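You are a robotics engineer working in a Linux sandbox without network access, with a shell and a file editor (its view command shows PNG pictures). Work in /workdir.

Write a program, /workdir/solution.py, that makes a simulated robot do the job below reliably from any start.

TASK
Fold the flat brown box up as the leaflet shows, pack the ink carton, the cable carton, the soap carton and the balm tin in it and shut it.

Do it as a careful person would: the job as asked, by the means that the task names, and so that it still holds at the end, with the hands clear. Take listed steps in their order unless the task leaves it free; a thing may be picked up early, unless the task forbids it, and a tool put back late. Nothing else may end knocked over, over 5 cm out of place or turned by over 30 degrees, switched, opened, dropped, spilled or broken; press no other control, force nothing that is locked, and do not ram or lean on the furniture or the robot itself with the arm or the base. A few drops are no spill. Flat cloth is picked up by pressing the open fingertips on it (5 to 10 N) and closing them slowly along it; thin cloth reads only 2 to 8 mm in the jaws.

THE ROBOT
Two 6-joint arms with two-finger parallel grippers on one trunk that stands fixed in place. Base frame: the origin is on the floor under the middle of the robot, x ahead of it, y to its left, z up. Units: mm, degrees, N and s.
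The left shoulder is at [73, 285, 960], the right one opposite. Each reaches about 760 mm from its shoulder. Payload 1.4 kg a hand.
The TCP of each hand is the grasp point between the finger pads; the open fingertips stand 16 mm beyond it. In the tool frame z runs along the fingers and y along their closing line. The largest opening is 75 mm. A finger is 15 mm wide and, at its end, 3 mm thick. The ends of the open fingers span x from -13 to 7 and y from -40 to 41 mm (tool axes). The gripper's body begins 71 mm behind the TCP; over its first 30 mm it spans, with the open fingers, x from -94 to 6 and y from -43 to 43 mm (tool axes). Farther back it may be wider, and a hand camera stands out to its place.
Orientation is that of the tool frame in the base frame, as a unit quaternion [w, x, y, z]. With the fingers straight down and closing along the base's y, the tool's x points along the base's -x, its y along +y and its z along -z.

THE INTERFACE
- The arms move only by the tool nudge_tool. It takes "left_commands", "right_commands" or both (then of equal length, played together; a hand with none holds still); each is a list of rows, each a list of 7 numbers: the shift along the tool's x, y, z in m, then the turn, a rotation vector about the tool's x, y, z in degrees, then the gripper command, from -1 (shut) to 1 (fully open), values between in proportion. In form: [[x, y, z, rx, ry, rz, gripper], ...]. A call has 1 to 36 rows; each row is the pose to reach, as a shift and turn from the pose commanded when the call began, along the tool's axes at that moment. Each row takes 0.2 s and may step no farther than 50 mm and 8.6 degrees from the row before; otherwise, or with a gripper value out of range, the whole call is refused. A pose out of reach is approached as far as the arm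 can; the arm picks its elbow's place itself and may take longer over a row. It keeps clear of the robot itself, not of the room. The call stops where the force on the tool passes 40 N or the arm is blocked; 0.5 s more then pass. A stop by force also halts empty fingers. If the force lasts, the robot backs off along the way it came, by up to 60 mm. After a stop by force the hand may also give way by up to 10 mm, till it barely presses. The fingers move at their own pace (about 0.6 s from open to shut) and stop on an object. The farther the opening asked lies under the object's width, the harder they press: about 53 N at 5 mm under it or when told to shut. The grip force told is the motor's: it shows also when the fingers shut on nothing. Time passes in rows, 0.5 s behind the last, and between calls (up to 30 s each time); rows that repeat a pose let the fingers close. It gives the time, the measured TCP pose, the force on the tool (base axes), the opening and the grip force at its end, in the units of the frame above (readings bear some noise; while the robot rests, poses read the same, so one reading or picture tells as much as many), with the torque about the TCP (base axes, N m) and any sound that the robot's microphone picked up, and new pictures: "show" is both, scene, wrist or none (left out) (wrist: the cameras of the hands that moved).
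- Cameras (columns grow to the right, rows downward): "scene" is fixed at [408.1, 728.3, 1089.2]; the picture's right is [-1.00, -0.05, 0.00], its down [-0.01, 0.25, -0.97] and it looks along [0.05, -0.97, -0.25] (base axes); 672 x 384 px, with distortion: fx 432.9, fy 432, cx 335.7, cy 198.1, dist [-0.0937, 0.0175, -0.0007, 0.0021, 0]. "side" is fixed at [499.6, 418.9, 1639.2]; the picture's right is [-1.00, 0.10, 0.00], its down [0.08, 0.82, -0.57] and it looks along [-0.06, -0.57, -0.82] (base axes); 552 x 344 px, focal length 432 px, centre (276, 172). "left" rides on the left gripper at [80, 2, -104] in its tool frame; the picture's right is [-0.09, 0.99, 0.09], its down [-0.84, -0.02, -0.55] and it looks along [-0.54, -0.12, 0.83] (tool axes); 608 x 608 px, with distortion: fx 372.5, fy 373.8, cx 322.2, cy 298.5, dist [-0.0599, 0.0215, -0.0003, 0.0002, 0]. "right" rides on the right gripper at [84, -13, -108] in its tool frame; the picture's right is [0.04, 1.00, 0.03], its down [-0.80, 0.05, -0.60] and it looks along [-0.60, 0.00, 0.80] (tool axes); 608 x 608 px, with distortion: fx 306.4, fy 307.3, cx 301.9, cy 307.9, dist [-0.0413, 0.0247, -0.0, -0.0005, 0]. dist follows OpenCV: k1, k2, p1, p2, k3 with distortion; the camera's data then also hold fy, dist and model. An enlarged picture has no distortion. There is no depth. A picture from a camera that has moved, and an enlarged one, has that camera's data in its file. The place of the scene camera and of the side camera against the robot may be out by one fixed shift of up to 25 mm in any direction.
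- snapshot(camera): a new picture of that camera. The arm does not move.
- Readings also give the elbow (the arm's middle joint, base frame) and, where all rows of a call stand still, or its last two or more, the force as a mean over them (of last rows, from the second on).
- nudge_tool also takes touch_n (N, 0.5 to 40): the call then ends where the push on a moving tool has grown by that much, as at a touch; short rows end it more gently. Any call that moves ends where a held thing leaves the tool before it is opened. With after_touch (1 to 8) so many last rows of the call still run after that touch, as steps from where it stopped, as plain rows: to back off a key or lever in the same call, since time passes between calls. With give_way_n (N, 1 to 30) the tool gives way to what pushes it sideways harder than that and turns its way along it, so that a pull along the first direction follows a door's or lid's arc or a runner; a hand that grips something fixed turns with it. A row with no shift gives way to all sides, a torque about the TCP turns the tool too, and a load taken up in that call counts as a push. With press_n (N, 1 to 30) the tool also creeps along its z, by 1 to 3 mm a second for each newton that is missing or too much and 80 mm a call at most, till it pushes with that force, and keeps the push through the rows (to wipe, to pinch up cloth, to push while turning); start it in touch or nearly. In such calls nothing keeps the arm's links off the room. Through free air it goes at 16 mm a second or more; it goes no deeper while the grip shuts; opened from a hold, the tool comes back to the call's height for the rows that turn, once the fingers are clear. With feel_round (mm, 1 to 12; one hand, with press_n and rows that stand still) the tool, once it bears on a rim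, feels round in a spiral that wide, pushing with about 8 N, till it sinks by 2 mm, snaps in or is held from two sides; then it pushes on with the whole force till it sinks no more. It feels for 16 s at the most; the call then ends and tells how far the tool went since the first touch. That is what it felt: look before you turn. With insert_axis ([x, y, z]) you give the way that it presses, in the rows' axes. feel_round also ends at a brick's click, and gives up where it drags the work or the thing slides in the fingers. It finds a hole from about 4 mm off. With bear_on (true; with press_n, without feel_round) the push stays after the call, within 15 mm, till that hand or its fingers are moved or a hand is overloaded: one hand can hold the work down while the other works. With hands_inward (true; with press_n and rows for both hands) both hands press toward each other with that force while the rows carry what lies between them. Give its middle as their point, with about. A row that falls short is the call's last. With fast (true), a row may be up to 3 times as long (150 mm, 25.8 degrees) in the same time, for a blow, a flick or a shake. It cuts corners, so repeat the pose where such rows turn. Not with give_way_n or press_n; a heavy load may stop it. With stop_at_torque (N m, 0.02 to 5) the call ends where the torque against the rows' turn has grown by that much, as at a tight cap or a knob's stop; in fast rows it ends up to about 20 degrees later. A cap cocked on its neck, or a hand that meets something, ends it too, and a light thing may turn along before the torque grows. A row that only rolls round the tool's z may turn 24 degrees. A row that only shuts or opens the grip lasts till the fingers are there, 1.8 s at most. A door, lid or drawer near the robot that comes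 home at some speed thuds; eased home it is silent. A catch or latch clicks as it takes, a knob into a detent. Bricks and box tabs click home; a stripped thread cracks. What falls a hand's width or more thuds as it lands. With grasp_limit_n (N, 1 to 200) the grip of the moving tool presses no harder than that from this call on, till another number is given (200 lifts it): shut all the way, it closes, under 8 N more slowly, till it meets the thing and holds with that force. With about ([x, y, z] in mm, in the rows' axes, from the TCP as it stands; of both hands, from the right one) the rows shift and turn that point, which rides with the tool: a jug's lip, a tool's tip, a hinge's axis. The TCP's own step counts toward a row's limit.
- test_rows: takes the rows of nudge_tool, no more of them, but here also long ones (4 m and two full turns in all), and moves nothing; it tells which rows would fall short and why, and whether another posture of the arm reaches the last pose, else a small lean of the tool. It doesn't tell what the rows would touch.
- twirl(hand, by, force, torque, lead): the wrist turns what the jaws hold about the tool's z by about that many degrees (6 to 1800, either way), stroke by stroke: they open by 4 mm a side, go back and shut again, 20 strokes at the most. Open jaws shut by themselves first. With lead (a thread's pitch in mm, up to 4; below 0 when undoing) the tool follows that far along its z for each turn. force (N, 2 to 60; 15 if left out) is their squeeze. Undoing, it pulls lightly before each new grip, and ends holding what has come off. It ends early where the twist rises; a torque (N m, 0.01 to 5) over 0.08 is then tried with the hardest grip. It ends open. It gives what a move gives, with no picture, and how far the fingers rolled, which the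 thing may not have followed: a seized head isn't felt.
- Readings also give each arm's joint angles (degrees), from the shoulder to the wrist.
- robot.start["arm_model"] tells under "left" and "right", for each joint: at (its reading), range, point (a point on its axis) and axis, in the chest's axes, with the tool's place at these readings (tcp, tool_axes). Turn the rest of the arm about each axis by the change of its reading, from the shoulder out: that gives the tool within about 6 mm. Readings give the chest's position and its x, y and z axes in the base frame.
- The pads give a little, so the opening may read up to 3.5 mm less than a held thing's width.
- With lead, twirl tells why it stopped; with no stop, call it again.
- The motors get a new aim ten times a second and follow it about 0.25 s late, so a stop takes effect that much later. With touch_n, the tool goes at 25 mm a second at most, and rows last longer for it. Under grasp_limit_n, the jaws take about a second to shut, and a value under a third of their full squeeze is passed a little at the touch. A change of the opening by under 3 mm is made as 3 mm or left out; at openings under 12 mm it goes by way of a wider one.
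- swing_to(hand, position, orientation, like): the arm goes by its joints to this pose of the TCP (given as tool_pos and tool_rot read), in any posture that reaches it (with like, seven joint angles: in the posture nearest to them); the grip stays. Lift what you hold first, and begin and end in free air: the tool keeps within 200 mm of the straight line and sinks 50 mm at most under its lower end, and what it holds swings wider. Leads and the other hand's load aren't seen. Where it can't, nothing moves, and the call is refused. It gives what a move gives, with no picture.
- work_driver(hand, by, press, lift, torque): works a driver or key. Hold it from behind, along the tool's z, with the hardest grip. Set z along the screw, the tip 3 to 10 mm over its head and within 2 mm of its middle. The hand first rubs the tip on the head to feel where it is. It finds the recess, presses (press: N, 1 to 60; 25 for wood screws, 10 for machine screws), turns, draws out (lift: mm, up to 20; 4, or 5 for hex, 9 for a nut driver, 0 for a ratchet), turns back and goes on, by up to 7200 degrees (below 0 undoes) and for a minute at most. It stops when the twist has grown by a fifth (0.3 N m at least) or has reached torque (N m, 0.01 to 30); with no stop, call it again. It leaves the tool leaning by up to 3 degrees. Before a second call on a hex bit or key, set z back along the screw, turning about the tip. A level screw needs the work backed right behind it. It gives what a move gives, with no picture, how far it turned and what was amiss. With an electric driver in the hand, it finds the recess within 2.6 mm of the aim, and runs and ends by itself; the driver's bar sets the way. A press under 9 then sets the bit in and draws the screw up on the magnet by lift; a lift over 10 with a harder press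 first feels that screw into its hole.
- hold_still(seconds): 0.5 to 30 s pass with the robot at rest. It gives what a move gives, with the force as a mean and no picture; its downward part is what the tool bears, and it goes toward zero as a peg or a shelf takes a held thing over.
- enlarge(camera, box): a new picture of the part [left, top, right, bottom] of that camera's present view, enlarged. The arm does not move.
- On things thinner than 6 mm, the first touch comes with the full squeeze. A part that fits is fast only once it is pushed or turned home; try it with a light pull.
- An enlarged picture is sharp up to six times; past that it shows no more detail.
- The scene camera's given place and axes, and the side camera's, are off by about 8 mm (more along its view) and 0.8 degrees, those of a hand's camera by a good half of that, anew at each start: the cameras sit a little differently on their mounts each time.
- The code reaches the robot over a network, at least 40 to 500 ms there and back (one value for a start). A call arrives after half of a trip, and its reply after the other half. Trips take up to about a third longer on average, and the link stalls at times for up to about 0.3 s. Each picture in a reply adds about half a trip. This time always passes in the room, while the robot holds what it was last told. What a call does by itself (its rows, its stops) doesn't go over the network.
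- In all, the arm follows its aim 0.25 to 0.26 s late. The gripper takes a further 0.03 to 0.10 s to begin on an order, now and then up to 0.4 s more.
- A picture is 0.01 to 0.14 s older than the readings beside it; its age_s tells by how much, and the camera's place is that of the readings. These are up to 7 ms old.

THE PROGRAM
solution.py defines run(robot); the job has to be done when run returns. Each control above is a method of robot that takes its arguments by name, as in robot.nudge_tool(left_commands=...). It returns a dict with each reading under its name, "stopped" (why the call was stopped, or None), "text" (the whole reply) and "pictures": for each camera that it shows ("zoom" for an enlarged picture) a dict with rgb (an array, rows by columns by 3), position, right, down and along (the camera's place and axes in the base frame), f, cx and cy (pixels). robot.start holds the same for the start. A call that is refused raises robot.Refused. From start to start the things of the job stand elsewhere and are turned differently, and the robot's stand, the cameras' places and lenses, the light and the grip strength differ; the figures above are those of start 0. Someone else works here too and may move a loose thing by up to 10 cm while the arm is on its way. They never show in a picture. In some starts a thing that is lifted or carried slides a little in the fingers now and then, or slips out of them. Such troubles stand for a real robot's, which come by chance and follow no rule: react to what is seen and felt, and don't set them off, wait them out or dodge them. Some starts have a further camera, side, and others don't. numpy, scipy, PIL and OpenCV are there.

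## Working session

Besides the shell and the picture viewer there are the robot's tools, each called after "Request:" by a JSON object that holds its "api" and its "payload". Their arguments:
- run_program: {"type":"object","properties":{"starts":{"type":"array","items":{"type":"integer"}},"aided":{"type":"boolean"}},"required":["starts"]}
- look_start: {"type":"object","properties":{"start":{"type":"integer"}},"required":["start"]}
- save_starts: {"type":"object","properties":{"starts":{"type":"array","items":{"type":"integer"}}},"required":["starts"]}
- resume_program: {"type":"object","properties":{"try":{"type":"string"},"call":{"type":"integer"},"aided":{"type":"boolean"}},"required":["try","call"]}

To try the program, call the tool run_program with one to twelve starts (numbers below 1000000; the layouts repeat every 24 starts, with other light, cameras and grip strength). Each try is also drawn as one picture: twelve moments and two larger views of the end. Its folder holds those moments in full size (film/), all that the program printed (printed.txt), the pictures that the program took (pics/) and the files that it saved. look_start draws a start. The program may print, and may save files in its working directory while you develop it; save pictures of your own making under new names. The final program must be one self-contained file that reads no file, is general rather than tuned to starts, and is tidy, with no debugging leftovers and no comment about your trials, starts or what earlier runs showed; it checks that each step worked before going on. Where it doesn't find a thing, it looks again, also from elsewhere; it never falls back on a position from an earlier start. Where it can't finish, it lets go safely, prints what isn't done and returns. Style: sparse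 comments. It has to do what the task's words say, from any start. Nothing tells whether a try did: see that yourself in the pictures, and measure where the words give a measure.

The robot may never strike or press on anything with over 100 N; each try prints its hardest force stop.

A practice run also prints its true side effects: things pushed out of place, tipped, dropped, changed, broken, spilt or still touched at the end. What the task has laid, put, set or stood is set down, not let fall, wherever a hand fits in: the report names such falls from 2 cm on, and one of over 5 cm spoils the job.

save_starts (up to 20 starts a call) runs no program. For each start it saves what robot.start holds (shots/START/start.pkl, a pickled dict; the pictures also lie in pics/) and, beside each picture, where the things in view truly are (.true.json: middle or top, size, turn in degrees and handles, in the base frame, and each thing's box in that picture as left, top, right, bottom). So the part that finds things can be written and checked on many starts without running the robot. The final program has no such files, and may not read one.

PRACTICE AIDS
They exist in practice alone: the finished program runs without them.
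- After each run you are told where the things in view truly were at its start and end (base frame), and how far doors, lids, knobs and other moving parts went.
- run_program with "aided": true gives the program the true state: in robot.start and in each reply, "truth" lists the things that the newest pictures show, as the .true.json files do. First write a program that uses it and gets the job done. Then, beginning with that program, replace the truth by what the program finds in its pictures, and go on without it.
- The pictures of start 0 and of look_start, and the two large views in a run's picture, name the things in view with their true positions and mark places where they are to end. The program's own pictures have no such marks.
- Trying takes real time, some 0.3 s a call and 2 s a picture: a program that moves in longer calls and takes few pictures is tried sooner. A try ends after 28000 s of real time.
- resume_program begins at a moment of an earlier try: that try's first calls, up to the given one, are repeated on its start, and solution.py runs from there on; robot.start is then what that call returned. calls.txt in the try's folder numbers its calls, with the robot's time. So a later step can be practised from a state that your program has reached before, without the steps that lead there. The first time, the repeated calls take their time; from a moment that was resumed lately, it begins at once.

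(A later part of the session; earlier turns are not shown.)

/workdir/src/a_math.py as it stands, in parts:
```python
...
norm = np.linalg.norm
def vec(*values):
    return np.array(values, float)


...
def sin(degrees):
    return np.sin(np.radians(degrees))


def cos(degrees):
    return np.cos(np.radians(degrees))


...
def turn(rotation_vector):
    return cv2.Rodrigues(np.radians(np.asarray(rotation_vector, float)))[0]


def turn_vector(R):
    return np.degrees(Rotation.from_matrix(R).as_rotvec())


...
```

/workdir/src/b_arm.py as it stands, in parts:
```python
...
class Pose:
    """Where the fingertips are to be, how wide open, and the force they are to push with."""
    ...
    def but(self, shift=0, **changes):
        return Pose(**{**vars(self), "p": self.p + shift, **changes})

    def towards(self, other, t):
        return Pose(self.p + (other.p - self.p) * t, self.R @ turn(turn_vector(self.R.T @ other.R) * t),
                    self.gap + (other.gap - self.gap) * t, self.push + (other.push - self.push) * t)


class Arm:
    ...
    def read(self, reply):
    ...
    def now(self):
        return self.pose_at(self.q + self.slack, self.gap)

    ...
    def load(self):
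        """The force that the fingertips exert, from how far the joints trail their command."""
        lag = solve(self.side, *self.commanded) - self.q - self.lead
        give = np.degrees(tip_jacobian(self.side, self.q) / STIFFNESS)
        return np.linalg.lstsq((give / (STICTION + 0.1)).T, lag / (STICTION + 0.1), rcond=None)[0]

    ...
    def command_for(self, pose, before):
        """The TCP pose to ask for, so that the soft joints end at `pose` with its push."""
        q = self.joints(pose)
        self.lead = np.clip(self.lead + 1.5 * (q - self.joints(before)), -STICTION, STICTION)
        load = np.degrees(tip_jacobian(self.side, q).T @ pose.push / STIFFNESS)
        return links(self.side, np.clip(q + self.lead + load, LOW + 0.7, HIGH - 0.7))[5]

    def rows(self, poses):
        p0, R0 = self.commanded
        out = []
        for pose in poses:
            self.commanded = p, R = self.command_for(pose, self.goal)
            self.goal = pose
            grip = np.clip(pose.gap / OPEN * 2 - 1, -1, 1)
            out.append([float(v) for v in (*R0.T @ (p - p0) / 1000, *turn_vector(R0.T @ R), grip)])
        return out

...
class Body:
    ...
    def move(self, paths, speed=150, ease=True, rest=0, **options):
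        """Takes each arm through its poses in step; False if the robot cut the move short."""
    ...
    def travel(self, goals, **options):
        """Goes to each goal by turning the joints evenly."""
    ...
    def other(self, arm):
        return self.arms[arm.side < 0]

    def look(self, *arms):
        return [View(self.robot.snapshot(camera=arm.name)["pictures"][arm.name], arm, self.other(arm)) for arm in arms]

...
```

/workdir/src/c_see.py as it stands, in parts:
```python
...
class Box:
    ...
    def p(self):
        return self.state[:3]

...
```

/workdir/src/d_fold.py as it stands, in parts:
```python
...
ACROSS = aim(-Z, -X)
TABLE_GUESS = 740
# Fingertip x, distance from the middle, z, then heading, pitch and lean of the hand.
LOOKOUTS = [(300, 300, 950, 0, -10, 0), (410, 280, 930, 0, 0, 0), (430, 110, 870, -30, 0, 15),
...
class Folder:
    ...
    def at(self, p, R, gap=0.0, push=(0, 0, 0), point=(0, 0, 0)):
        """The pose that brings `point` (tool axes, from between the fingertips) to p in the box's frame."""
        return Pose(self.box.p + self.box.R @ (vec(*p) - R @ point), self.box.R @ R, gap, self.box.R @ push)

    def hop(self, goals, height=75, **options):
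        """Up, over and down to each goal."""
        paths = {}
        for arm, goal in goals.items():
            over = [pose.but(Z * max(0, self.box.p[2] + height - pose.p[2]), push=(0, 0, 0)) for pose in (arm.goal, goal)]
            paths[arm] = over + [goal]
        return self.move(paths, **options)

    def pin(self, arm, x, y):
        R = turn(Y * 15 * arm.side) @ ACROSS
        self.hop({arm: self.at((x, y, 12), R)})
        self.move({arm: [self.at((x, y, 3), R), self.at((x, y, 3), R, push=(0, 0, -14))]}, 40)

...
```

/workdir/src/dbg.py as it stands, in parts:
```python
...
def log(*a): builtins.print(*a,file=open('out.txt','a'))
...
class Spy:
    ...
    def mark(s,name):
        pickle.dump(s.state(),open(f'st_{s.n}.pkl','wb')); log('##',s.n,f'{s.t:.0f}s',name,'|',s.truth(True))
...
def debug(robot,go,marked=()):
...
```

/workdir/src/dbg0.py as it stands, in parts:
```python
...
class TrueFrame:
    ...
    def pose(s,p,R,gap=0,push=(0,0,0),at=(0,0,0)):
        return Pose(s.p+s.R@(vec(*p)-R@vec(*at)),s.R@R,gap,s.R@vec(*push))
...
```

```bash
cd /workdir && cat src/dbg.py tools/b.sh tools/o.sh tools/rp.py tools/mont.py; cat /tmp/tail.py
```

```text
# ---------------------------------------------------------------- DEBUG
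import builtins, pickle, sys, traceback, time, base64, zlib
np.set_printoptions(precision=1,suppress=True,linewidth=220)
def log(*a): builtins.print(*a,file=open('out.txt','a'))
def print(*a): log('## PRINT',*a); builtins.print(*a)
SHORT={'left side':'SL','right side':'SR','left front ear':'eFL','right front ear':'eFR','left back ear':'eBL','right back ear':'eBR','front wall':'F','wall top':'T','inner wall':'I','back wall':'B','lid':'L','lid flap':'fl','left lid wing':'wL','right lid wing':'wR'}
MINE={('side',-1):'SL',('side',1):'SR',('ear',-1,-1):'eFL',('ear',1,-1):'eFR',('ear',-1,1):'eBL',('ear',1,1):'eBR','front':'F','top':'T','inner':'I','back':'B','lid':'L','flap':'fl',('wing',-1):'wL',('wing',1):'wR'}
def ii(v): return ','.join(str(int(round(x))) for x in v)
def freeze(o,top=False):
    if isinstance(o,Arm) and not top: return ('@arm',o.side)
    if type(o).__name__=='View': return ('@obj','View',{k:freeze(v) for k,v in vars(o).items() if k not in('raw','hidden')})
    if hasattr(o,'__dict__') and type(o).__name__ in globals(): return ('@obj',type(o).__name__,{k:freeze(v) for k,v in vars(o).items()})
    if isinstance(o,list): return [freeze(x) for x in o]
    if isinstance(o,dict): return {k:freeze(v) for k,v in o.items()}
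    return o
def thaw(o,b):
    if isinstance(o,tuple) and o and isinstance(o[0],str) and o[0]=='@arm': return b.arms[o[1]>0]
    if isinstance(o,tuple) and o and isinstance(o[0],str) and o[0]=='@obj':
        x=object.__new__(globals()[o[1]]); vars(x).update(thaw(o[2],b)); return x
    if isinstance(o,list): return [thaw(x,b) for x in o]
    if isinstance(o,dict): return {k:thaw(v,b) for k,v in o.items()}
    return o
class Spy:
    def __init__(s,r,n=0): s.r=r; s.start=r.start; s.Refused=r.Refused; s.n=n; s.T={}; s.job=None; s.upd(r.start); s.t=0; s.keep(r.start,'start')
    def upd(s,r):
        s.fresh={t['name'].replace('flat brown box ',''):t for t in r.get('truth',[])}; s.T.update(s.fresh)
    def keep(s,r,tag):
        e={a:b for a,b in r.items() if a!='pictures'}; e['pictures']={a:{c:d for c,d in b.items() if c!='rgb'} for a,b in r.get('pictures',{}).items()}; e['n']=s.n; e['tag']=tag
        if s.job and e['pictures']: e['state']=s.state()
        pickle.dump(e,open('log.pkl','ab'))
    def state(s):
        j=s.job; return dict(n=s.n,arms=[freeze(a,True)[2] for a in j.body.arms],job={k:freeze(v) for k,v in vars(j).items() if k not in('body','move','other')})
    def truth(s,all=False):
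        b=s.T.get('flat brown box')
        return (ii([*b['centre'],b['yaw'],b['tilt']]) if b else '')+' '+' '.join(f"{v}{s.T[n]['now']:.0f}"+'?'*(n not in s.fresh) for n,v in SHORT.items() if n in (s.T if all else s.fresh) and abs(s.T[n]['now'])>1.5)
    def mark(s,name):
        pickle.dump(s.state(),open(f'st_{s.n}.pkl','wb')); log('##',s.n,f'{s.t:.0f}s',name,'|',s.truth(True))
    def __getattr__(s,name):
        def f(**k):
            r=getattr(s.r,name)(**k); s.n+=1; s.upd(r); s.t=r.get('t',s.t)
            st=[f.name for f in traceback.extract_stack() if f.filename.endswith('solution.py')]; tag='/'.join([x for x in st if x not in('run','f','move','main','<genexpr>','<lambda>','w','go','debug','<listcomp>')][-2:])
            o=[]
            if 'left_tool_pos' in r and s.job:
                for a in s.job.body.arms:
                    a.read(r)
                    if a.name+'_commands' in k or k.get('hand')==a.name:
                        B=s.job.box; R,p=(B.R,B.p) if B else (np.eye(3),0)
                        o+=[a.name[0].upper(),ii(R.T@(a.now.p-p)),'d',ii(R.T@(a.now.p-a.goal.p)),'f',ii(R.T@a.load),'g%.0f'%a.gap]
            if o: log(s.n,tag,*o,'|',s.truth())
            for l in r['text'].split('\n'):
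                if 'left_tool_pos' in r and not l.startswith(('t:','left_','right_','chest','left joints','right joints','stops so','picture')) and 'mean' not in l[:40]: log('## >',s.n,tag,l.replace('out of reach, approached as far as the arm can','OOR')[:130])
            s.keep(r,tag)
            return r
        return f
STATE=None; SPY=None
def debug(robot,go,marked=()):
    global SPY
    st=STATE and pickle.loads(zlib.decompress(base64.b64decode(STATE)))
    SPY=Spy(robot,st['n'] if st else 0)
    if 'left_tool_pos' not in SPY.start: SPY.start=SPY.hold_still(seconds=0.5)
    b=Body(SPY); j=SPY.job=Folder(b)
    if st:
        for a,d in zip(b.arms,st['arms']): vars(a).update(thaw(d,b))
        vars(j).update(thaw(st['job'],b))
    def wrapped(name):
        fn=getattr(j,name)
        def w(*a,**k):
            r=fn(*a,**k); SPY.mark(name+'('+','.join(str(getattr(x,'name',x))[:12] for x in a if isinstance(x,(int,float,str)) or hasattr(x,'name'))+')'+(f'={r}' if isinstance(r,(bool,np.bool_)) else '')); return r
        setattr(j,name,w)
    for name in marked: wrapped(name)
    try: go(j,b,*b.arms)
    except Exception: log('## EXC',*traceback.format_exc().strip().split('\n')[-9:][::1]); builtins.print('exception')
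    SPY.mark('end')
def boxerr(j):
    t=SPY.T.get('flat brown box')
    if t: log('## box',ii(j.box.state[[0,1,2,5]]),'err',np.r_[j.box.p-[*t['centre'][:2],t['foot_top_z'][0]],wrap(j.box.state[5]-t['yaw'])],' '.join(f'{v}{j.box[n]:.0f}' for n,v in MINE.items() if abs(j.box[n])>1.5))
#!/bin/bash
# tools/b.sh [run call] < tail   : builds solution.py (debug); with run+call embeds that saved state
cd /workdir; cat > /tmp/tail.py; cat src/[a-e]_*.py src/dbg.py /tmp/tail.py > solution.py
[ -n "$1" ] && python -c "
import base64,zlib;print('STATE=',base64.b64encode(zlib.compress(open('runs/$1/st_$2.pkl','rb').read())))" >> solution.py
python -m py_compile solution.py
#!/bin/bash
# o.sh [pattern] [tail] [run prefix]: lines of out.txt of the latest call's runs
cd /workdir; date +%H:%M; p=${3:-$(ls runs|sort -V|tail -1|cut -d_ -f1)_*}
for d in $(ls -d runs/$p|sort -V); do echo "=== $d"; grep -E "${1:-.}" $d/out.txt | tail -n ${2:-100} | cut -c1-${W:-400}; done
"""offline: G=prog(); views(run) gives (entry,job,View) for each picture, with the program's state at that time"""
import sys,os,glob,pickle,cv2,numpy as np,json
sys.path.insert(0,'/workdir/tools'); from lg import readlog
exec(''.join(open(f).read() for f in sorted(glob.glob('/workdir/src/[a-e]_*.py'))+['/workdir/src/dbg.py'])); print=log=builtins.print
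def rundir(n): return sorted(glob.glob(f'/workdir/runs/{n}'))[0]
def entries(run):
    run=rundir(run); L=readlog(run)
    for cam in('left','right','scene','side'):
        es=[e for e in L if cam in e['pictures']]; fs=sorted(glob.glob(f'{run}/pics/*_{cam}.png'),key=lambda f:int(os.path.basename(f).split('_')[0]))
        for e,f in zip(es[::-1],fs[::-1]): e['pictures'][cam]['file']=f
    return L
def rgb(e):
    e=dict(e); e['pictures']={k:{**p,'rgb':cv2.imread(p['file'])[:,:,::-1].copy()} for k,p in e['pictures'].items() if 'file' in p}; return e
class Replay:
    Refused=Exception
    def __init__(s,run,n=0): s.L=[e for e in entries(run) if e['n']>=n]; s.start=[e for e in entries(run) if e['n']<=max(n,s.L[0]['n']) and 'left_tool_pos' in e][-1]; s.i=0
    def __getattr__(s,name):
        def f(**k): s.i+=1; return rgb(s.L[s.i])
        return f
def truth(e): return {t['name'].replace('flat brown box ',''):t for t in e.get('truth',[])}
def views(run,pick=lambda e:True):
    L=entries(run); R=Replay.__new__(Replay); R.start=[e for e in L if 'left_tool_pos' in e][0]
    for e in L:
        if 'state' in e and pick(e):
            b=Body(R); j=Folder(b)
            for a,d in zip(b.arms,e['state']['arms']): vars(a).update(thaw(d,b))
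            vars(j).update(thaw(e['state']['job'],b))
            for a in b.arms:
                if a.name in e['pictures']: yield e,j,View(rgb(e)['pictures'][a.name],a,b.other(a))
def draw(v,box=None,text=''):
    im=np.clip(v.colours(),0,255).astype('u1')[:,:,::-1].copy(); cv2.drawContours(im,cv2.findContours(v.hidden,1,2)[0],-1,(255,0,0),1)
    if box:
        loc,ch,_=silhouette(v,box); P=box.place(loc,OWNER); u=v.project(P)
        for k in np.flatnonzero(v.faces(P)): cv2.circle(im,tuple(np.round(u[k]).astype(int).tolist()),1 if k in ch else 0,(0,255,0) if k in ch else (0,255,255),-1)
    cv2.putText(im,text,(4,20),0,.7,(0,255,255),2); return im
def mont(ims,cols=4,w=480,out='/tmp/m.png'):
    ims=[cv2.resize(i,(w,w*i.shape[0]//i.shape[1]),interpolation=cv2.INTER_AREA) for i in ims]; ims+=[ims[0]*0]*(-len(ims)%cols)
    cv2.imwrite(out,np.vstack([np.hstack(ims[i:i+cols]) for i in range(0,len(ims),cols)]))
import sys
from PIL import Image, ImageDraw
# usage: mont.py out cols width files...
out=sys.argv[1]; cols=int(sys.argv[2]); w=int(sys.argv[3]); fs=sys.argv[4:]
ims=[]
for f in fs:
    im=Image.open(f).convert('RGB'); im=im.resize((w,int(im.height*w/im.width)),Image.LANCZOS)
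    ImageDraw.Draw(im).text((3,3),'/'.join(f.replace('/pics','').split('/')[-2:]),fill=(255,255,0)); ims.append(im)
rows=[ims[i:i+cols] for i in range(0,len(ims),cols)]
H=sum(max(i.height for i in r) for r in rows)
M=Image.new('RGB',(cols*w,H)); y=0
for r in rows:
    for k,i in enumerate(r): M.paste(i,(k*w,y))
    y+=max(i.height for i in r)
M.save(out)
def go(j,b,l,r):
    t=time.process_time(); j.survey(); log('## cpu',time.process_time()-t,len(j.rounds[0])); boxerr(j)
    for a in b.arms: log('##',a.offsets,a.base,a.mount)
def run(robot): debug(robot,go,['survey'])
```

```bash
cd /workdir && sed -i "s/if k not in('body','move','other')})/if k!='body' and not callable(v)})/" src/dbg.py && cp /tmp/tail.py /tmp/t0.py && tools/b.sh < /tmp/t0.py && ls start0/pics shots/0 shots/0/pics; cat tools/lg.py
```

```text
shots/0:
pics
start.pkl

shots/0/pics:
000_left.json
000_left.png
000_left.true.json
000_right.json
000_right.png
000_right.true.json
000_scene.json
000_scene.png
000_scene.true.json
000_side.json
000_side.png
000_side.true.json

start0/pics:
000_left.json
000_left.png
000_right.json
000_right.png
000_scene.json
000_scene.png
000_side.json
000_side.png
import pickle
def readlog(run):
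    L=[]; f=open(run+'/log.pkl','rb')
    while True:
        try: L.append(pickle.load(f))
        except EOFError: return L
```

Request:
{"api": "run_program", "payload": {"starts": [19], "aided": true}}

```text
start 19: the program ran to its end; ended at 33 s after 24 calls; force stops 0; side effects: none; picture: runs/020_start19/film.png
truly, at the start (base frame, mm): flat brown box middle [431.0, 29.0, 742.0], turned -87.0 degrees; ink carton middle [458.0, 304.0, 750.0], turned -101.0 degrees; flat brown box inside top [433.0, 30.0, 744.0], turned -87.0 degrees; cable carton middle [485.0, -168.0, 749.0], turned -94.0 degrees; soap carton middle [331.0, 285.0, 750.0], turned -9.0 degrees; balm tin middle [356.0, -170.0, 750.0], turned -111.0 degrees; flat brown box right front ear middle [345.0, -96.0, 742.0], turned to -0.0 degrees (shut 90.0, open 0.0); flat brown box left front ear middle [333.0, 146.0, 742.0], turned to -0.0 degrees (shut 90.0, open 0.0); flat brown box inner wall middle [283.0, 22.0, 742.0], turned to -0.0 degrees (shut 90.0, open 0.0); flat brown box wall top middle [311.0, 24.0, 742.0], turned to -0.0 degrees (shut 90.0, open 0.0); flat brown box front wall middle [339.0, 25.0, 742.0], turned to -0.0 degrees (shut 90.0, open 0.0); flat brown box left side middle [425.0, 151.0, 742.0], turned to 0.0 degrees (shut 90.0, open 0.0); flat brown box right side middle [437.0, -92.0, 742.0], turned to 0.0 degrees (shut 90.0, open 0.0); flat brown box left back ear middle [516.0, 155.0, 742.0], turned to 0.0 degrees (shut 90.0, open 0.0); flat brown box right back ear middle [528.0, -87.0, 742.0], turned to 0.0 degrees (shut 90.0, open 0.0); flat brown box back wall middle [523.0, 34.0, 742.0], turned to -0.0 degrees (shut 90.0, open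 0.0)
truly, at the end (base frame, mm): flat brown box middle [431.0, 29.0, 742.0], turned -87.0 degrees; ink carton middle [458.0, 304.0, 750.0], turned -101.0 degrees; flat brown box inside top [433.0, 30.0, 744.0], turned -87.0 degrees; cable carton middle [485.0, -168.0, 749.0], turned -94.0 degrees; soap carton middle [331.0, 285.0, 750.0], turned -9.0 degrees; balm tin middle [356.0, -170.0, 750.0], turned -111.0 degrees; flat brown box left front ear middle [333.0, 146.0, 742.0], turned to -0.0 degrees (shut 90.0, open 0.0); flat brown box right front ear middle [345.0, -96.0, 742.0], turned to -0.0 degrees (shut 90.0, open 0.0); flat brown box left side middle [425.0, 151.0, 742.0], turned to 0.0 degrees (shut 90.0, open 0.0); flat brown box right side middle [437.0, -92.0, 742.0], turned to 0.0 degrees (shut 90.0, open 0.0); flat brown box front wall middle [339.0, 25.0, 742.0], turned to -0.0 degrees (shut 90.0, open 0.0); flat brown box wall top middle [311.0, 24.0, 742.0], turned to -0.0 degrees (shut 90.0, open 0.0); flat brown box inner wall middle [283.0, 22.0, 742.0], turned to -0.0 degrees (shut 90.0, open 0.0); flat brown box left back ear middle [516.0, 155.0, 742.0], turned to 0.0 degrees (shut 90.0, open 0.0); flat brown box right back ear middle [528.0, -87.0, 742.0], turned to 0.0 degrees (shut 90.0, open 0.0); flat brown box back wall middle [523.0, 34.0, 742.0], turned to -0.0 degrees (shut 90.0, open 0.0)
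truly, parts that move: flat brown box right front ear turns from 90 (shut) to 0 (open) degrees: -0 at the start, -0 to -0 on the way, -0 at the end; flat brown box left front ear turns from 90 (shut) to 0 (open) degrees: -0 at the start, -0 to -0 on the way, -0 at the end; flat brown box inner wall turns from 90 (shut) to 0 (open) degrees: -0 at the start, -0 to -0 on the way, -0 at the end; flat brown box wall top turns from 90 (shut) to 0 (open) degrees: -0 at the start, -0 to -0 on the way, -0 at the end; flat brown box front wall turns from 90 (shut) to 0 (open) degrees: -0 at the start, -0 to -0 on the way, -0 at the end; flat brown box left side turns from 90 (shut) to 0 (open) degrees: 0 at the start, 0 to 0 on the way, 0 at the end; flat brown box right side turns from 90 (shut) to 0 (open) degrees: 0 at the start, 0 to 0 on the way, 0 at the end; flat brown box left back ear turns from 90 (shut) to 0 (open) degrees: 0 at the start, 0 to 0 on the way, 0 at the end
```

```bash
cd /workdir && tools/o.sh
```

```text
08:51
=== runs/020_start19
1 look_from/travel L 299,299,949 d -1,-1,-1 f 1,0,4 g0 R 298,-301,950 d -2,-1,0 f 2,0,6 g0 | 431,29,742,-87,0 
4 look_from/travel L 412,279,930 d 2,-1,0 f 0,0,-1 g0 R 412,-281,929 d 2,-1,-1 f 0,0,-1 g0 | 431,29,742,-87,0 
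7 look_from/travel L 430,112,869 d 0,2,-1 f 0,1,2 g0 R 432,-111,869 d 2,-1,-1 f 0,0,-1 g0 | 431,29,742,-87,0 
10 look_from/travel L 330,191,869 d 0,1,-1 f 0,-2,-1 g0 R 329,-191,869 d -1,-1,-1 f 1,6,-4 g0 | 431,29,742,-87,0 
13 look_from/travel L 278,171,950 d -2,1,0 f 0,0,-1 g0 R 278,-171,951 d -2,-1,1 f 0,0,0 g0 | 431,29,742,-87,0 
16 look_from/travel L 289,159,909 d -1,-1,-1 f 9,1,-5 g0 R 290,-159,910 d 0,1,0 f 2,0,-1 g0 | 431,29,742,-87,0 
19 look_from/travel L 418,160,860 d -2,0,0 f 0,0,1 g0 R 419,-159,859 d -1,1,-1 f 1,0,3 g0 | 431,29,742,-87,0 
22 look_from/travel L 341,150,879 d 1,0,-1 f 1,0,2 g0 R 341,-150,880 d 1,0,0 f 0,0,1 g0 | 431,29,742,-87,0 
## 24 32s survey() | 431,29,742,-87,0 
## cpu 7.286121496 16
## box 431,30,741,-87 err [ 0.3  0.8 -0.4 -0.5] 
## [ 0.4 -0.1  0.4 -3.8  1.9 -2. ] [-10.9  -3.7   0.7] [ 4.2  0.3 -6.5 -0.3  0.2  0. ]
## [-0.1  0.2  0.5  1.9  1.   0.2] [10.9  3.7 -0.7] [ 5.3  0.2 -7.5  0.2 -0.4 -0. ]
## 24 32s end | 431,29,742,-87,0 
```

```bash
cd /workdir && python - <<'E'
s=open('src/d_fold.py').read()
s=s[:s.index("    def pin(")]
s+='''    def pin(self, arm, x, y, force=20):
        R = turn(Y * 22 * arm.side) @ turn(X * 10) @ ACROSS
        self.hop({arm: self.at((x, y, 12), R)})
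        self.move({arm: [self.at((x, y, 3), R), self.at((x, y, 3), R, push=(0, 0, -force))]}, 40)

    def aside(self, arm):
        return self.at((190 * arm.side, 0, 90), turn(Y * 15 * arm.side) @ ACROSS)

    def fold_ear(self, arm, end, top=155):
        s = arm.side
        R = turn(Y * 10 * s) @ turn(X * 10) @ ACROSS

        def against(a, force):
            out, ahead = vec(-s * sin(a), end * cos(a), 0), vec(-s * cos(a), -end * sin(a), 0)
            flank = vec(16, 144, 0) * ahead
            touch = vec(0, 4, 0) + flank / np.sqrt(flank @ ahead)
            return self.at(vec(98 * s, 63.3 * end, 36) + 38 * out - 1.5 * ahead - touch, R, 0, force * ahead)

        self.hop({arm: against(-55, 0)})
        self.move({arm: [against(a, 1.5 * (a > 0)) for a in np.linspace(-25, top, 8)]}, 100)
        self.move({arm: [against(110, 0), against(80, 0).but(Z * 25)]})
'''
open('src/d_fold.py','w').write(s)
E
tools/b.sh 020_start19 24 <<'E'
def go(j,b,l,r):
    arm=l; s=-1; o=r; P=11
    b.travel({a:j.aside(a) for a in b.arms})
    def f(x,z,lean,push,gap=50): return j.at((s*x,0,z),turn(Y*lean*s)@ACROSS,gap,(s*push[0],0,push[1]),(0,-s*gap/2,0))
    j.hop({arm:f(156,10,8,(0,0))})
    j.pin(o,-10*s,0)
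    j.move({arm:[f(155,0,8,(0,0)),f(155,0,8,(0,-3))]},40)
    j.move({arm:[f(146.5,0,8,(-3,-2))]},40)
    j.move({arm:[f(146.5,0,8,(-P,-1))],o:o.goal.but(push=o.goal.push+j.box.R@X*s*P/2)},40)
    for a in (5,10,15,20,30):
        j.move({arm:f(96.5+50*cos(a),50*sin(a),8+a/4,(-P,(min(a/10,1)*3.2-P*sin(a))/cos(a)))},40)
        if a>=15: P-=1.5
    b.look(l)
    def against(a,r,lean,force): return f(96.5+r*cos(a)+1.5*sin(a),1.5+r*sin(a)-1.5*cos(a),lean,(-force*sin(a),force*cos(a)))
    j.move({arm:f(96.5+50*cos(45),50*sin(45)-3,22,(-5,0))},40)
    j.move({arm:against(65,40,25,4),o:o.goal.but(push=-12*Z)},40)
    for a in (90,110,130,140): j.move({arm:against(a,40,25,4)},40)
    b.look(l)
    j.move({arm:[against(110,42,25,0),against(80,45,25,0),against(55,45,25,0)]},80)
    j.move({arm:[against(a,40,25,4) for a in (90,110,130,140)]},80)
    SPY.hold_still(seconds=10)
    j.move({arm:[against(110,42,25,0),against(80,45,25,0),against(55,45,25,0)]},80)
def run(robot): debug(robot,go,[])
E
```

```text
(no output)
```

Request:
{"api": "resume_program", "payload": {"try": "020_start19", "call": 24, "aided": true}}

```text
start 19: the program ran to its end; ended at 33 s after 1 calls; force stops 0; side effects: none; picture: runs/021_start19/film.png
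truly, at the start (base frame, mm): flat brown box middle [431.0, 29.0, 742.0], turned -87.0 degrees; ink carton middle [458.0, 304.0, 750.0], turned -101.0 degrees; flat brown box inside top [433.0, 30.0, 744.0], turned -87.0 degrees; cable carton middle [485.0, -168.0, 749.0], turned -94.0 degrees; soap carton middle [331.0, 285.0, 750.0], turned -9.0 degrees; balm tin middle [356.0, -170.0, 750.0], turned -111.0 degrees; flat brown box right front ear middle [345.0, -96.0, 742.0], turned to -0.0 degrees (shut 90.0, open 0.0); flat brown box left front ear middle [333.0, 146.0, 742.0], turned to -0.0 degrees (shut 90.0, open 0.0); flat brown box inner wall middle [283.0, 22.0, 742.0], turned to -0.0 degrees (shut 90.0, open 0.0); flat brown box wall top middle [311.0, 24.0, 742.0], turned to -0.0 degrees (shut 90.0, open 0.0); flat brown box front wall middle [339.0, 25.0, 742.0], turned to -0.0 degrees (shut 90.0, open 0.0); flat brown box left side middle [425.0, 151.0, 742.0], turned to 0.0 degrees (shut 90.0, open 0.0); flat brown box right side middle [437.0, -92.0, 742.0], turned to 0.0 degrees (shut 90.0, open 0.0); flat brown box left back ear middle [516.0, 155.0, 742.0], turned to 0.0 degrees (shut 90.0, open 0.0); flat brown box right back ear middle [528.0, -87.0, 742.0], turned to 0.0 degrees (shut 90.0, open 0.0); flat brown box back wall middle [523.0, 34.0, 742.0], turned to -0.0 degrees (shut 90.0, open 0.0)
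truly, at the end (base frame, mm): flat brown box middle [431.0, 29.0, 742.0], turned -87.0 degrees; ink carton middle [458.0, 304.0, 750.0], turned -101.0 degrees; flat brown box inside top [433.0, 30.0, 744.0], turned -87.0 degrees; cable carton middle [485.0, -168.0, 749.0], turned -94.0 degrees; soap carton middle [331.0, 285.0, 750.0], turned -9.0 degrees; balm tin middle [356.0, -170.0, 750.0], turned -111.0 degrees; flat brown box left front ear middle [333.0, 146.0, 742.0], turned to -0.0 degrees (shut 90.0, open 0.0); flat brown box right front ear middle [345.0, -96.0, 742.0], turned to -0.0 degrees (shut 90.0, open 0.0); flat brown box left side middle [425.0, 151.0, 742.0], turned to 0.0 degrees (shut 90.0, open 0.0); flat brown box right side middle [437.0, -92.0, 742.0], turned to 0.0 degrees (shut 90.0, open 0.0); flat brown box front wall middle [339.0, 25.0, 742.0], turned to -0.0 degrees (shut 90.0, open 0.0); flat brown box wall top middle [311.0, 24.0, 742.0], turned to -0.0 degrees (shut 90.0, open 0.0); flat brown box inner wall middle [283.0, 22.0, 742.0], turned to -0.0 degrees (shut 90.0, open 0.0); flat brown box left back ear middle [516.0, 155.0, 742.0], turned to 0.0 degrees (shut 90.0, open 0.0); flat brown box right back ear middle [528.0, -87.0, 742.0], turned to 0.0 degrees (shut 90.0, open 0.0); flat brown box back wall middle [523.0, 34.0, 742.0], turned to -0.0 degrees (shut 90.0, open 0.0)
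truly, parts that move: flat brown box right front ear turns from 90 (shut) to 0 (open) degrees: -0 at the start, -0 to -0 on the way, -0 at the end; flat brown box left front ear turns from 90 (shut) to 0 (open) degrees: -0 at the start, -0 to -0 on the way, -0 at the end; flat brown box inner wall turns from 90 (shut) to 0 (open) degrees: -0 at the start, -0 to -0 on the way, -0 at the end; flat brown box wall top turns from 90 (shut) to 0 (open) degrees: -0 at the start, -0 to -0 on the way, -0 at the end; flat brown box front wall turns from 90 (shut) to 0 (open) degrees: -0 at the start, -0 to -0 on the way, -0 at the end; flat brown box left side turns from 90 (shut) to 0 (open) degrees: 0 at the start, 0 to 0 on the way, 0 at the end; flat brown box right side turns from 90 (shut) to 0 (open) degrees: 0 at the start, 0 to 0 on the way, 0 at the end; flat brown box left back ear turns from 90 (shut) to 0 (open) degrees: 0 at the start, 0 to 0 on the way, 0 at the end
exception
```

```bash
cd /workdir && tools/o.sh
```

```text
08:54
=== runs/021_start19
## 24 0s end | 431,29,742,-87,0 
```

```bash
cd /workdir && python - <<'E'
s=open('src/b_arm.py').read()
s=s.replace('''            self.commanded = p, R = self.command_for(pose, self.goal)
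            self.goal = pose
''','''            last, step = Pose(*self.commanded), Pose(*self.command_for(pose, self.goal))
            step = last.towards(step, 1 / max(1, norm(step.p - last.p) / 48, norm(turn_vector(last.R.T @ step.R)) / 8))
            self.commanded = p, R = step.p, step.R
            self.goal = pose
''')
open('src/b_arm.py','w').write(s)
s=open('src/dbg.py').read()
s=s.replace("log('## EXC',*traceback.format_exc().strip().split('\\n')[-9:][::1])","log('## EXC',traceback.format_exc().strip().split('\\n')[-1],[(f.name,f.lineno) for f in traceback.extract_tb(sys.exc_info()[2])][1:])")
open('src/dbg.py','w').write(s)
E
cp /tmp/tail.py /tmp/t0.py; tools/b.sh 020_start19 24 < /tmp/t0.py; cat runs/021_start19/out.txt | head -1 | cut -c380-700
```

```text
teps farther than a row can; nothing moved
```

Request:
{"api": "resume_program", "payload": {"try": "020_start19", "call": 24, "aided": true}}

```text
start 19: the program ran to its end; ended at 82 s after 24 calls; force stops 0; side effects: flat box is still touched; picture: runs/022_start19/film.png
truly, at the start (base frame, mm): flat brown box middle [431.0, 29.0, 742.0], turned -87.0 degrees; ink carton middle [458.0, 304.0, 750.0], turned -101.0 degrees; flat brown box inside top [433.0, 30.0, 744.0], turned -87.0 degrees; cable carton middle [485.0, -168.0, 749.0], turned -94.0 degrees; soap carton middle [331.0, 285.0, 750.0], turned -9.0 degrees; balm tin middle [356.0, -170.0, 750.0], turned -111.0 degrees; flat brown box right front ear middle [345.0, -96.0, 742.0], turned to -0.0 degrees (shut 90.0, open 0.0); flat brown box left front ear middle [333.0, 146.0, 742.0], turned to -0.0 degrees (shut 90.0, open 0.0); flat brown box inner wall middle [283.0, 22.0, 742.0], turned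 to -0.0 degrees (shut 90.0, open 0.0); flat brown box wall top middle [311.0, 24.0, 742.0], turned to -0.0 degrees (shut 90.0, open 0.0); flat brown box front wall middle [339.0, 25.0, 742.0], turned to -0.0 degrees (shut 90.0, open 0.0); flat brown box left side middle [425.0, 151.0, 742.0], turned to 0.0 degrees (shut 90.0, open 0.0); flat brown box right side middle [437.0, -92.0, 742.0], turned to 0.0 degrees (shut 90.0, open 0.0); flat brown box left back ear middle [516.0, 155.0, 742.0], turned to 0.0 degrees (shut 90.0, open 0.0); flat brown box right back ear middle [528.0, -87.0, 742.0], turned to 0.0 degrees (shut 90.0, open 0.0); flat brown box back wall middle [523.0, 34.0, 742.0], turned to -0.0 degrees (shut 90.0, open 0.0)
truly, at the end (base frame, mm): flat brown box middle [431.0, 29.0, 742.0], turned -87.0 degrees; ink carton middle [458.0, 304.0, 750.0], turned -101.0 degrees; flat brown box inside top [433.0, 29.0, 744.0], turned -87.0 degrees; cable carton middle [485.0, -168.0, 749.0], turned -94.0 degrees; soap carton middle [331.0, 285.0, 750.0], turned -9.0 degrees; balm tin middle [356.0, -170.0, 750.0], turned -111.0 degrees; flat brown box left side middle [425.0, 151.0, 745.0], turned to 6.7 degrees (shut 90.0, open 0.0); flat brown box front wall middle [339.0, 25.0, 742.0], turned to -0.0 degrees (shut 90.0, open 0.0); flat brown box back wall middle [523.0, 34.0, 742.0], turned to 0.0 degrees (shut 90.0, open 0.0); flat brown box right side middle [437.0, -92.0, 742.0], turned to 0.0 degrees (shut 90.0, open 0.0); flat brown box left front ear middle [333.0, 146.0, 745.0], turned to 0.0 degrees (shut 90.0, open 0.0); flat brown box left back ear middle [516.0, 155.0, 745.0], turned to 0.0 degrees (shut 90.0, open 0.0); flat brown box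 wall top middle [311.0, 24.0, 742.0], turned to -0.0 degrees (shut 90.0, open 0.0); flat brown box right front ear middle [345.0, -96.0, 743.0], turned to -0.0 degrees (shut 90.0, open 0.0); flat brown box inner wall middle [283.0, 22.0, 742.0], turned to -0.0 degrees (shut 90.0, open 0.0); flat brown box right back ear middle [528.0, -87.0, 742.0], turned to 0.0 degrees (shut 90.0, open 0.0)
truly, parts that move: flat brown box right front ear turns from 90 (shut) to 0 (open) degrees: -0 at the start, -0 to -0 on the way, -0 at the end; flat brown box left front ear turns from 90 (shut) to 0 (open) degrees: -0 at the start, -0 to -0 on the way, 0 at the end; flat brown box inner wall turns from 90 (shut) to 0 (open) degrees: -0 at the start, -0 to -0 on the way, -0 at the end; flat brown box wall top turns from 90 (shut) to 0 (open) degrees: -0 at the start, -0 to -0 on the way, -0 at the end; flat brown box front wall turns from 90 (shut) to 0 (open) degrees: -0 at the start, -0 to -0 on the way, -0 at the end; flat brown box left side turns from 90 (shut) to 0 (open) degrees: 0 at the start, 0 to 18.4 on the way, 6.7 at the end; flat brown box right side turns from 90 (shut) to 0 (open) degrees: 0 at the start, 0 to 0 on the way, 0 at the end; flat brown box left back ear turns from 90 (shut) to 0 (open) degrees: 0 at the start, 0 to 0 on the way, 0 at the end
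```

```bash
cd /workdir && tools/o.sh
```

```text
08:55
=== runs/022_start19
25 travel L -189,0,89 d 1,0,-1 f -1,1,3 g0 R 190,1,90 d 0,1,0 f 0,0,-1 g0 | 431,29,742,-87,0 
26 hop L -131,0,12 d 0,0,-1 f 0,1,3 g50 | 431,29,742,-87,0 
27 pin/hop R 11,0,11 d 1,0,-1 f 1,0,1 g0 | 431,29,742,-87,0 
28 pin R 16,-6,-3 d 6,-6,-6 f 1,0,-16 g0 | 431,29,742,-87,0 
29  L -131,1,2 d -1,1,-2 f -1,1,2 g50 | 431,29,742,-87,0 
30  L -119,4,2 d 3,4,-1 f 2,0,2 g50 | 431,29,742,-87,0 
31  L -116,4,3 d 6,4,0 f 9,0,3 g51 R 12,-4,-1 d 2,-4,-4 f -3,0,-14 g0 | 431,29,742,-87,0 
32  L -114,2,8 d 8,2,0 f 8,0,6 g51 | 431,29,742,-87,0 SL5
33  L -114,2,13 d 7,2,0 f 9,0,4 g51 | 431,29,742,-87,0 SL9
34  L -113,3,17 d 7,3,-1 f 8,0,5 g51 | 431,29,742,-87,0 SL14
35  L -113,3,22 d 6,3,-1 f 6,0,5 g51 | 431,29,742,-87,0 SL18
36  L -91,1,38 d 25,1,7 f 1,1,0 g50 | 431,29,742,-87,0 SL7
38  L -91,3,47 d 17,3,5 f 0,0,1 g50 | 431,29,742,-87,0 SL7
39  L -79,3,56 d 13,3,8 f 0,0,0 g50 R 12,-4,-1 d 2,-4,-4 f 1,0,-10 g0 | 431,29,742,-87,0 SL7
40  L -61,3,61 d 15,3,9 f -1,0,0 g50 | 431,29,742,-87,0 SL7
41  L -50,4,55 d 11,4,5 f -1,0,1 g50 | 431,29,742,-87,0 SL7
42  L -43,6,45 d 6,6,1 f 0,0,-1 g50 | 431,29,742,-87,0 SL7
43  L -39,5,39 d 5,5,0 f -1,0,1 g50 | 431,29,742,-87,0 SL7
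45  L -101,-3,47 d 0,-3,-1 f -1,1,2 g50 | 431,29,742,-87,0 SL7
46  L -39,5,40 d 5,5,1 f 0,0,-1 g50 | 431,29,742,-87,0 SL7
48  L -101,-2,47 d 0,-2,-1 f 0,0,1 g50 | 431,29,742,-87,0 SL7
## 48 82s end | 431,29,742,-87,0 SL7
```

```bash
cd /workdir && python - <<'E'
s=open('src/d_fold.py').read()
s=s.replace('''    def pin(self''','''    def touch(self, arm, pose):
        """Sets the hand down on what lies at about `pose`; gives how much higher it was met."""
        for depth in (6, 10, 14):
            self.move({arm: pose.but(-depth * Z)}, 30)
            if arm.load[2] < -5:
                break
        return arm.now.p[2] - arm.load[2] / FLEX - pose.p[2]

    def pin(self''')
s=s.replace("TABLE_GUESS = 740","TABLE_GUESS = 740\nFLEX = 6.0")
open('src/d_fold.py','w').write(s)
E
tools/b.sh 020_start19 24 <<'E'
def go(j,b,l,r):
  b.travel({a:j.aside(a) for a in b.arms})
  for arm in (l,r):
    s=arm.side; o=j.other(arm); P=12; dz=0
    def f(x,z,lean,push,gap=50): return j.at((s*x,0,z+dz),turn(Y*lean*s)@ACROSS,gap,(s*push[0],0,push[1]),(0,-s*gap/2,0))
    def edge(a,P,t,low=0,lean=8): return f(96.5+50*cos(a),50*sin(a)-low,lean,(-P*cos(a)-t*sin(a),t*cos(a)-P*sin(a)))
    j.hop({arm:f(156,10,8,(0,0)),o:j.aside(o)},90)
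    j.pin(o,-10*s,0)
    dz=j.touch(arm,f(155,0,8,(0,0))); log('## dz',dz)
    j.move({arm:[f(154,0,8,(0,-3)),f(146.5,0,8,(-3,-3)),f(146.5,0,8,(-P,-2))],o:o.goal.but(push=o.goal.push+j.box.R@X*s*P/2)},40)
    j.move({arm:[edge(a,P,3.5) for a in (10,20,30)]},60)
    j.move({arm:[edge(25,0,0),f(158,15,8,(0,0)),f(158,2,15,(0,0))]},80)
    def against(a,r,lean,force): return f(96.5+r*cos(a)+1.5*sin(a),1.5+r*sin(a)-1.5*cos(a),lean,(-force*sin(a),force*cos(a)))
    j.move({arm:f(144,2,15,(-9,0))},60)
    j.move({arm:edge(30,7,3.5,7,18)},60)
    j.move({arm:edge(45,4,3.5,7,22)},60)
    j.move({arm:against(65,40,25,4),o:o.goal.but(push=-12*Z)},60)
    for a in (90,110,130): j.move({arm:against(a,38,25,4)},60)
    b.look(arm)
    j.move({arm:[against(110,40,25,0),against(80,40,25,0),against(50,42,25,0)]},80)
    if s<0:
      j.move({arm:[against(a,38,25,4) for a in (90,110,130)]},80)
      SPY.hold_still(seconds=10)
      j.move({arm:[against(110,40,25,0),against(80,40,25,0),against(50,42,25,0)]},80)
    j.move({arm:[against(a,38,25,4) for a in (90,110,130)]+[against(150,38,25,14)]},80)
    j.move({arm:[against(110,40,25,0),against(80,42,25,0),against(60,48,25,0)]},80)
def run(robot): debug(robot,go,[])
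E
```

```text
(no output)
```

Request:
{"api": "resume_program", "payload": {"try": "020_start19", "call": 24, "aided": true}}

```text
start 19: the program ran to its end; ended at 127 s after 43 calls; force stops 0; side effects: flat box is still touched; picture: runs/023_start19/film.png
truly, at the start (base frame, mm): flat brown box middle [431.0, 29.0, 742.0], turned -87.0 degrees; ink carton middle [458.0, 304.0, 750.0], turned -101.0 degrees; flat brown box inside top [433.0, 30.0, 744.0], turned -87.0 degrees; cable carton middle [485.0, -168.0, 749.0], turned -94.0 degrees; soap carton middle [331.0, 285.0, 750.0], turned -9.0 degrees; balm tin middle [356.0, -170.0, 750.0], turned -111.0 degrees; flat brown box right front ear middle [345.0, -96.0, 742.0], turned to -0.0 degrees (shut 90.0, open 0.0); flat brown box left front ear middle [333.0, 146.0, 742.0], turned to -0.0 degrees (shut 90.0, open 0.0); flat brown box inner wall middle [283.0, 22.0, 742.0], turned to -0.0 degrees (shut 90.0, open 0.0); flat brown box wall top middle [311.0, 24.0, 742.0], turned to -0.0 degrees (shut 90.0, open 0.0); flat brown box front wall middle [339.0, 25.0, 742.0], turned to -0.0 degrees (shut 90.0, open 0.0); flat brown box left side middle [425.0, 151.0, 742.0], turned to 0.0 degrees (shut 90.0, open 0.0); flat brown box right side middle [437.0, -92.0, 742.0], turned to 0.0 degrees (shut 90.0, open 0.0); flat brown box left back ear middle [516.0, 155.0, 742.0], turned to 0.0 degrees (shut 90.0, open 0.0); flat brown box right back ear middle [528.0, -87.0, 742.0], turned to 0.0 degrees (shut 90.0, open 0.0); flat brown box back wall middle [523.0, 34.0, 742.0], turned to -0.0 degrees (shut 90.0, open 0.0)
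truly, at the end (base frame, mm): flat brown box middle [430.0, 27.0, 742.0], turned -87.0 degrees; ink carton middle [458.0, 304.0, 750.0], turned -101.0 degrees; flat brown box inside top [432.0, 27.0, 744.0], turned -87.0 degrees; cable carton middle [485.0, -168.0, 749.0], turned -94.0 degrees; soap carton middle [331.0, 285.0, 750.0], turned -9.0 degrees; balm tin middle [356.0, -170.0, 750.0], turned -111.0 degrees; flat brown box right side middle [436.0, -74.0, 767.0], turned to 78.2 degrees (shut 90.0, open 0.0); flat brown box left side middle [425.0, 127.0, 767.0], turned to 82.5 degrees (shut 90.0, open 0.0); flat brown box front wall middle [339.0, 22.0, 743.0], turned to 0.0 degrees (shut 90.0, open 0.0); flat brown box right front ear middle [344.0, -84.0, 766.0], turned to -10.7 degrees (shut 90.0, open 0.0); flat brown box back wall middle [522.0, 32.0, 742.0], turned to 0.0 degrees (shut 90.0, open 0.0); flat brown box right back ear middle [527.0, -75.0, 766.0], turned to -10.6 degrees (shut 90.0, open 0.0); flat brown box wall top middle [310.0, 21.0, 743.0], turned to -0.0 degrees (shut 90.0, open 0.0); flat brown box left front ear middle [333.0, 128.0, 767.0], turned to -11.0 degrees (shut 90.0, open 0.0); flat brown box left back ear middle [516.0, 137.0, 767.0], turned to -10.9 degrees (shut 90.0, open 0.0); flat brown box inner wall middle [283.0, 19.0, 743.0], turned to -0.0 degrees (shut 90.0, open 0.0)
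truly, parts that move: flat brown box right front ear turns from 90 (shut) to 0 (open) degrees: -0 at the start, -23.1 to -0 on the way, -10.7 at the end; flat brown box left front ear turns from 90 (shut) to 0 (open) degrees: -0 at the start, -24.9 to -0 on the way, -11 at the end; flat brown box inner wall turns from 90 (shut) to 0 (open) degrees: -0 at the start, -0 to -0 on the way, -0 at the end; flat brown box wall top turns from 90 (shut) to 0 (open) degrees: -0 at the start, -0 to -0 on the way, -0 at the end; flat brown box front wall turns from 90 (shut) to 0 (open) degrees: -0 at the start, -0 to -0 on the way, 0 at the end; flat brown box left side turns from 90 (shut) to 0 (open) degrees: 0 at the start, 0 to 146.2 on the way, 82.5 at the end; flat brown box right side turns from 90 (shut) to 0 (open) degrees: 0 at the start, 0 to 145.6 on the way, 78.2 at the end; flat brown box left back ear turns from 90 (shut) to 0 (open) degrees: 0 at the start, -24.8 to 0 on the way, -10.9 at the end
```

```bash
cd /workdir && tools/o.sh
```

```text
08:58
=== runs/023_start19
25 travel L -189,0,89 d 1,0,-1 f -1,1,3 g0 R 190,1,90 d 0,1,0 f 0,0,-1 g0 | 431,29,742,-87,0 
26 hop L -131,0,13 d 0,0,0 f -1,1,5 g50 R 190,2,90 d 0,2,0 f -1,0,-2 g0 | 431,29,742,-87,0 
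27 pin/hop R 11,0,12 d 1,0,0 f 1,0,1 g0 | 431,29,742,-87,0 
28 pin R 15,-7,-3 d 5,-7,-6 f 3,0,-13 g0 | 431,29,742,-87,0 
29 touch L -131,-1,1 d -1,-1,3 f 0,0,-1 g50 | 431,29,742,-87,0 
30 touch L -131,-1,0 d -1,-1,7 f 1,-1,-4 g50 | 431,29,742,-87,0 
31 touch L -131,-2,-1 d -1,-2,10 f 2,-1,-10 g50 | 431,29,742,-87,0 
## dz -2.493477653475793
32  L -116,2,4 d 6,2,3 f 10,0,0 g51 R 12,-5,-1 d 2,-5,-4 f -2,0,-13 g0 | 431,29,742,-87,0 
33  L -111,3,25 d 4,3,-1 f 11,0,-2 g51 | 431,29,742,-87,0 SL24
34  L -134,0,5 d 0,0,-1 f -1,0,3 g50 | 431,29,742,-87,0 SL7
35  L -116,2,7 d 4,2,1 f 8,0,-2 g51 | 431,29,742,-87,0 SL5
36  L -113,1,21 d 3,1,-2 f 6,0,3 g50 | 431,29,742,-87,0 SL21
37  L -109,1,33 d 0,1,-2 f 5,0,2 g50 | 431,29,742,-87,0 SL35
38  L -92,2,49 d 0,2,4 f 5,-1,-1 g50 R 11,-5,0 d 1,-5,-3 f 1,0,-9 g0 | 431,29,742,-87,0 SL64
39  L -73,1,50 d 3,1,3 f 4,0,-1 g50 | 431,29,742,-87,0 SL90
40  L -60,1,47 d 2,1,2 f 3,0,-3 g50 | 431,29,742,-87,0 SL109
41  L -47,2,40 d 3,2,0 f 1,0,0 g50 | 431,29,742,-87,0 SL131
43  L -101,-2,41 d 1,-2,0 f -1,1,3 g50 | 431,29,742,-87,0 SL68
44  L -47,2,41 d 4,2,1 f 0,0,0 g50 | 431,29,742,-87,0 SL132
46  L -102,-2,39 d 0,-2,-1 f 0,0,1 g50 | 431,29,742,-87,0 SL78
47  L -40,1,31 d 1,1,1 f 6,0,-10 g50 | 431,29,742,-87,0 SL146 eFL-25 eBL-25
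48  L -100,-4,49 d -1,-4,-1 f -1,1,2 g50 | 431,29,742,-87,0 SL82 eFL-11 eBL-11
49 hop L -189,-3,89 d 1,-3,-1 f 0,1,1 g0 R 131,0,14 d -1,0,0 f 0,0,-2 g50 | 430,27,743,-87,0 SL82 eFL-11 eBL-11
50 pin/hop L -10,-1,13 d 0,-1,1 f -2,0,3 g0 | 430,27,743,-87,0 SL82 eFL-11 eBL-11
51 pin L -14,-4,-1 d -4,-4,-4 f -1,0,-15 g0 | 430,27,742,-87,0 SL82 eFL-11 eBL-11
52 touch R 132,0,1 d 1,0,3 f -1,0,-3 g50 | 430,27,742,-87,0 SL82 eFL-11 eBL-11
53 touch R 132,-1,0 d 2,-1,7 f -2,0,-8 g50 | 430,27,742,-87,0 SL82 eFL-11 eBL-11
## dz -1.9387492905566432
54  L -12,-3,0 d -2,-3,-3 f 3,1,-13 g0 R 118,0,3 d -4,0,2 f -11,0,2 g51 | 430,27,742,-87,0 SL82 eFL-11 eBL-11
55  R 113,1,25 d -2,1,-1 f -11,0,-1 g52 | 430,27,742,-87,0 SL82 SR26 eFL-11 eBL-11
56  R 135,-2,6 d 1,-2,-1 f 0,0,1 g50 | 430,27,742,-87,0 SL82 SR7 eFL-11 eBL-11
57  R 118,4,8 d -2,4,1 f -10,-1,-4 g51 | 430,27,742,-87,0 SL82 SR4 eFL-11 eBL-11
58  R 115,3,23 d -1,3,-1 f -8,-1,0 g51 | 430,27,742,-87,0 SL82 SR21 eFL-11 eBL-11
59  R 112,3,33 d 3,3,-3 f -6,-1,0 g51 | 430,27,742,-87,0 SL82 SR33 eFL-11 eBL-11
60  L -12,-4,0 d -2,-4,-3 f -1,0,-8 g0 R 90,3,48 d -2,3,2 f -3,0,1 g51 | 430,27,742,-87,0 SL82 SR67 eFL-11 eBL-11
61  R 73,3,50 d -2,3,2 f -3,0,0 g50 | 430,27,742,-87,0 SL82 SR94 eFL-11 eBL-11
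62  R 59,3,47 d -3,3,1 f -2,0,0 g50 | 430,27,742,-87,0 SL82 SR115 eFL-11 eBL-11
63  R 49,3,41 d -2,3,0 f -3,0,-3 g50 | 430,27,742,-87,0 SL82 SR133 eFL-11 eBL-11
65  R 102,0,41 d 0,0,-1 f 0,0,0 g50 | 430,27,742,-87,0 SL82 SR69 eFL-11 eBL-11
66  R 43,3,31 d 2,3,0 f -7,0,-12 g50 | 430,27,742,-87,0 SL82 SR146 eFL-11 eFR-23 eBL-11 eBR-23
67  R 99,-3,50 d 0,-3,-1 f 1,0,2 g50 | 430,27,742,-87,0 SL82 SR78 eFL-11 eFR-11 eBL-11 eBR-11
## 67 126s end | 430,27,742,-87,0 SL82 SR78 eFL-11 eFR-11 eBL-11 eBR-11
```

```bash
cd /workdir
tools/b.sh 023_start19 67 <<'E'
def go(j,b,l,r):
    arm=r; s=1
    def f(x,z,lean,push,gap=50): return j.at((s*x,0,z-2),turn(Y*lean*s)@ACROSS,gap,(s*push[0],0,push[1]),(0,-s*gap/2,0))
    def against(a,r,lean,force): return f(96.5+r*cos(a)+1.5*sin(a),1.5+r*sin(a)-1.5*cos(a),lean,(-force*sin(a),force*cos(a)))
    for t in (5,10,30,30):
      j.move({arm:[against(a,38,25,4) for a in (80,100,120,130)]},80)
      SPY.hold_still(seconds=t)
      j.move({arm:[against(110,40,25,0),against(80,40,25,0),against(60,48,25,0)]},80)
    for arm in (r,l):
      o=j.other(arm)
      j.hop({arm:j.aside(arm),o:j.aside(o)},90)
      j.pin(o,-35*arm.side,0,10)
      for end in (-1,1):
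        j.fold_ear(arm,end); b.look(arm); SPY.mark('ear')
    j.hop({arm:j.aside(arm),o:j.aside(o)},90)
    b.look(l,r)
def run(robot): debug(robot,go,[])
E
```

```text
(no output)
```

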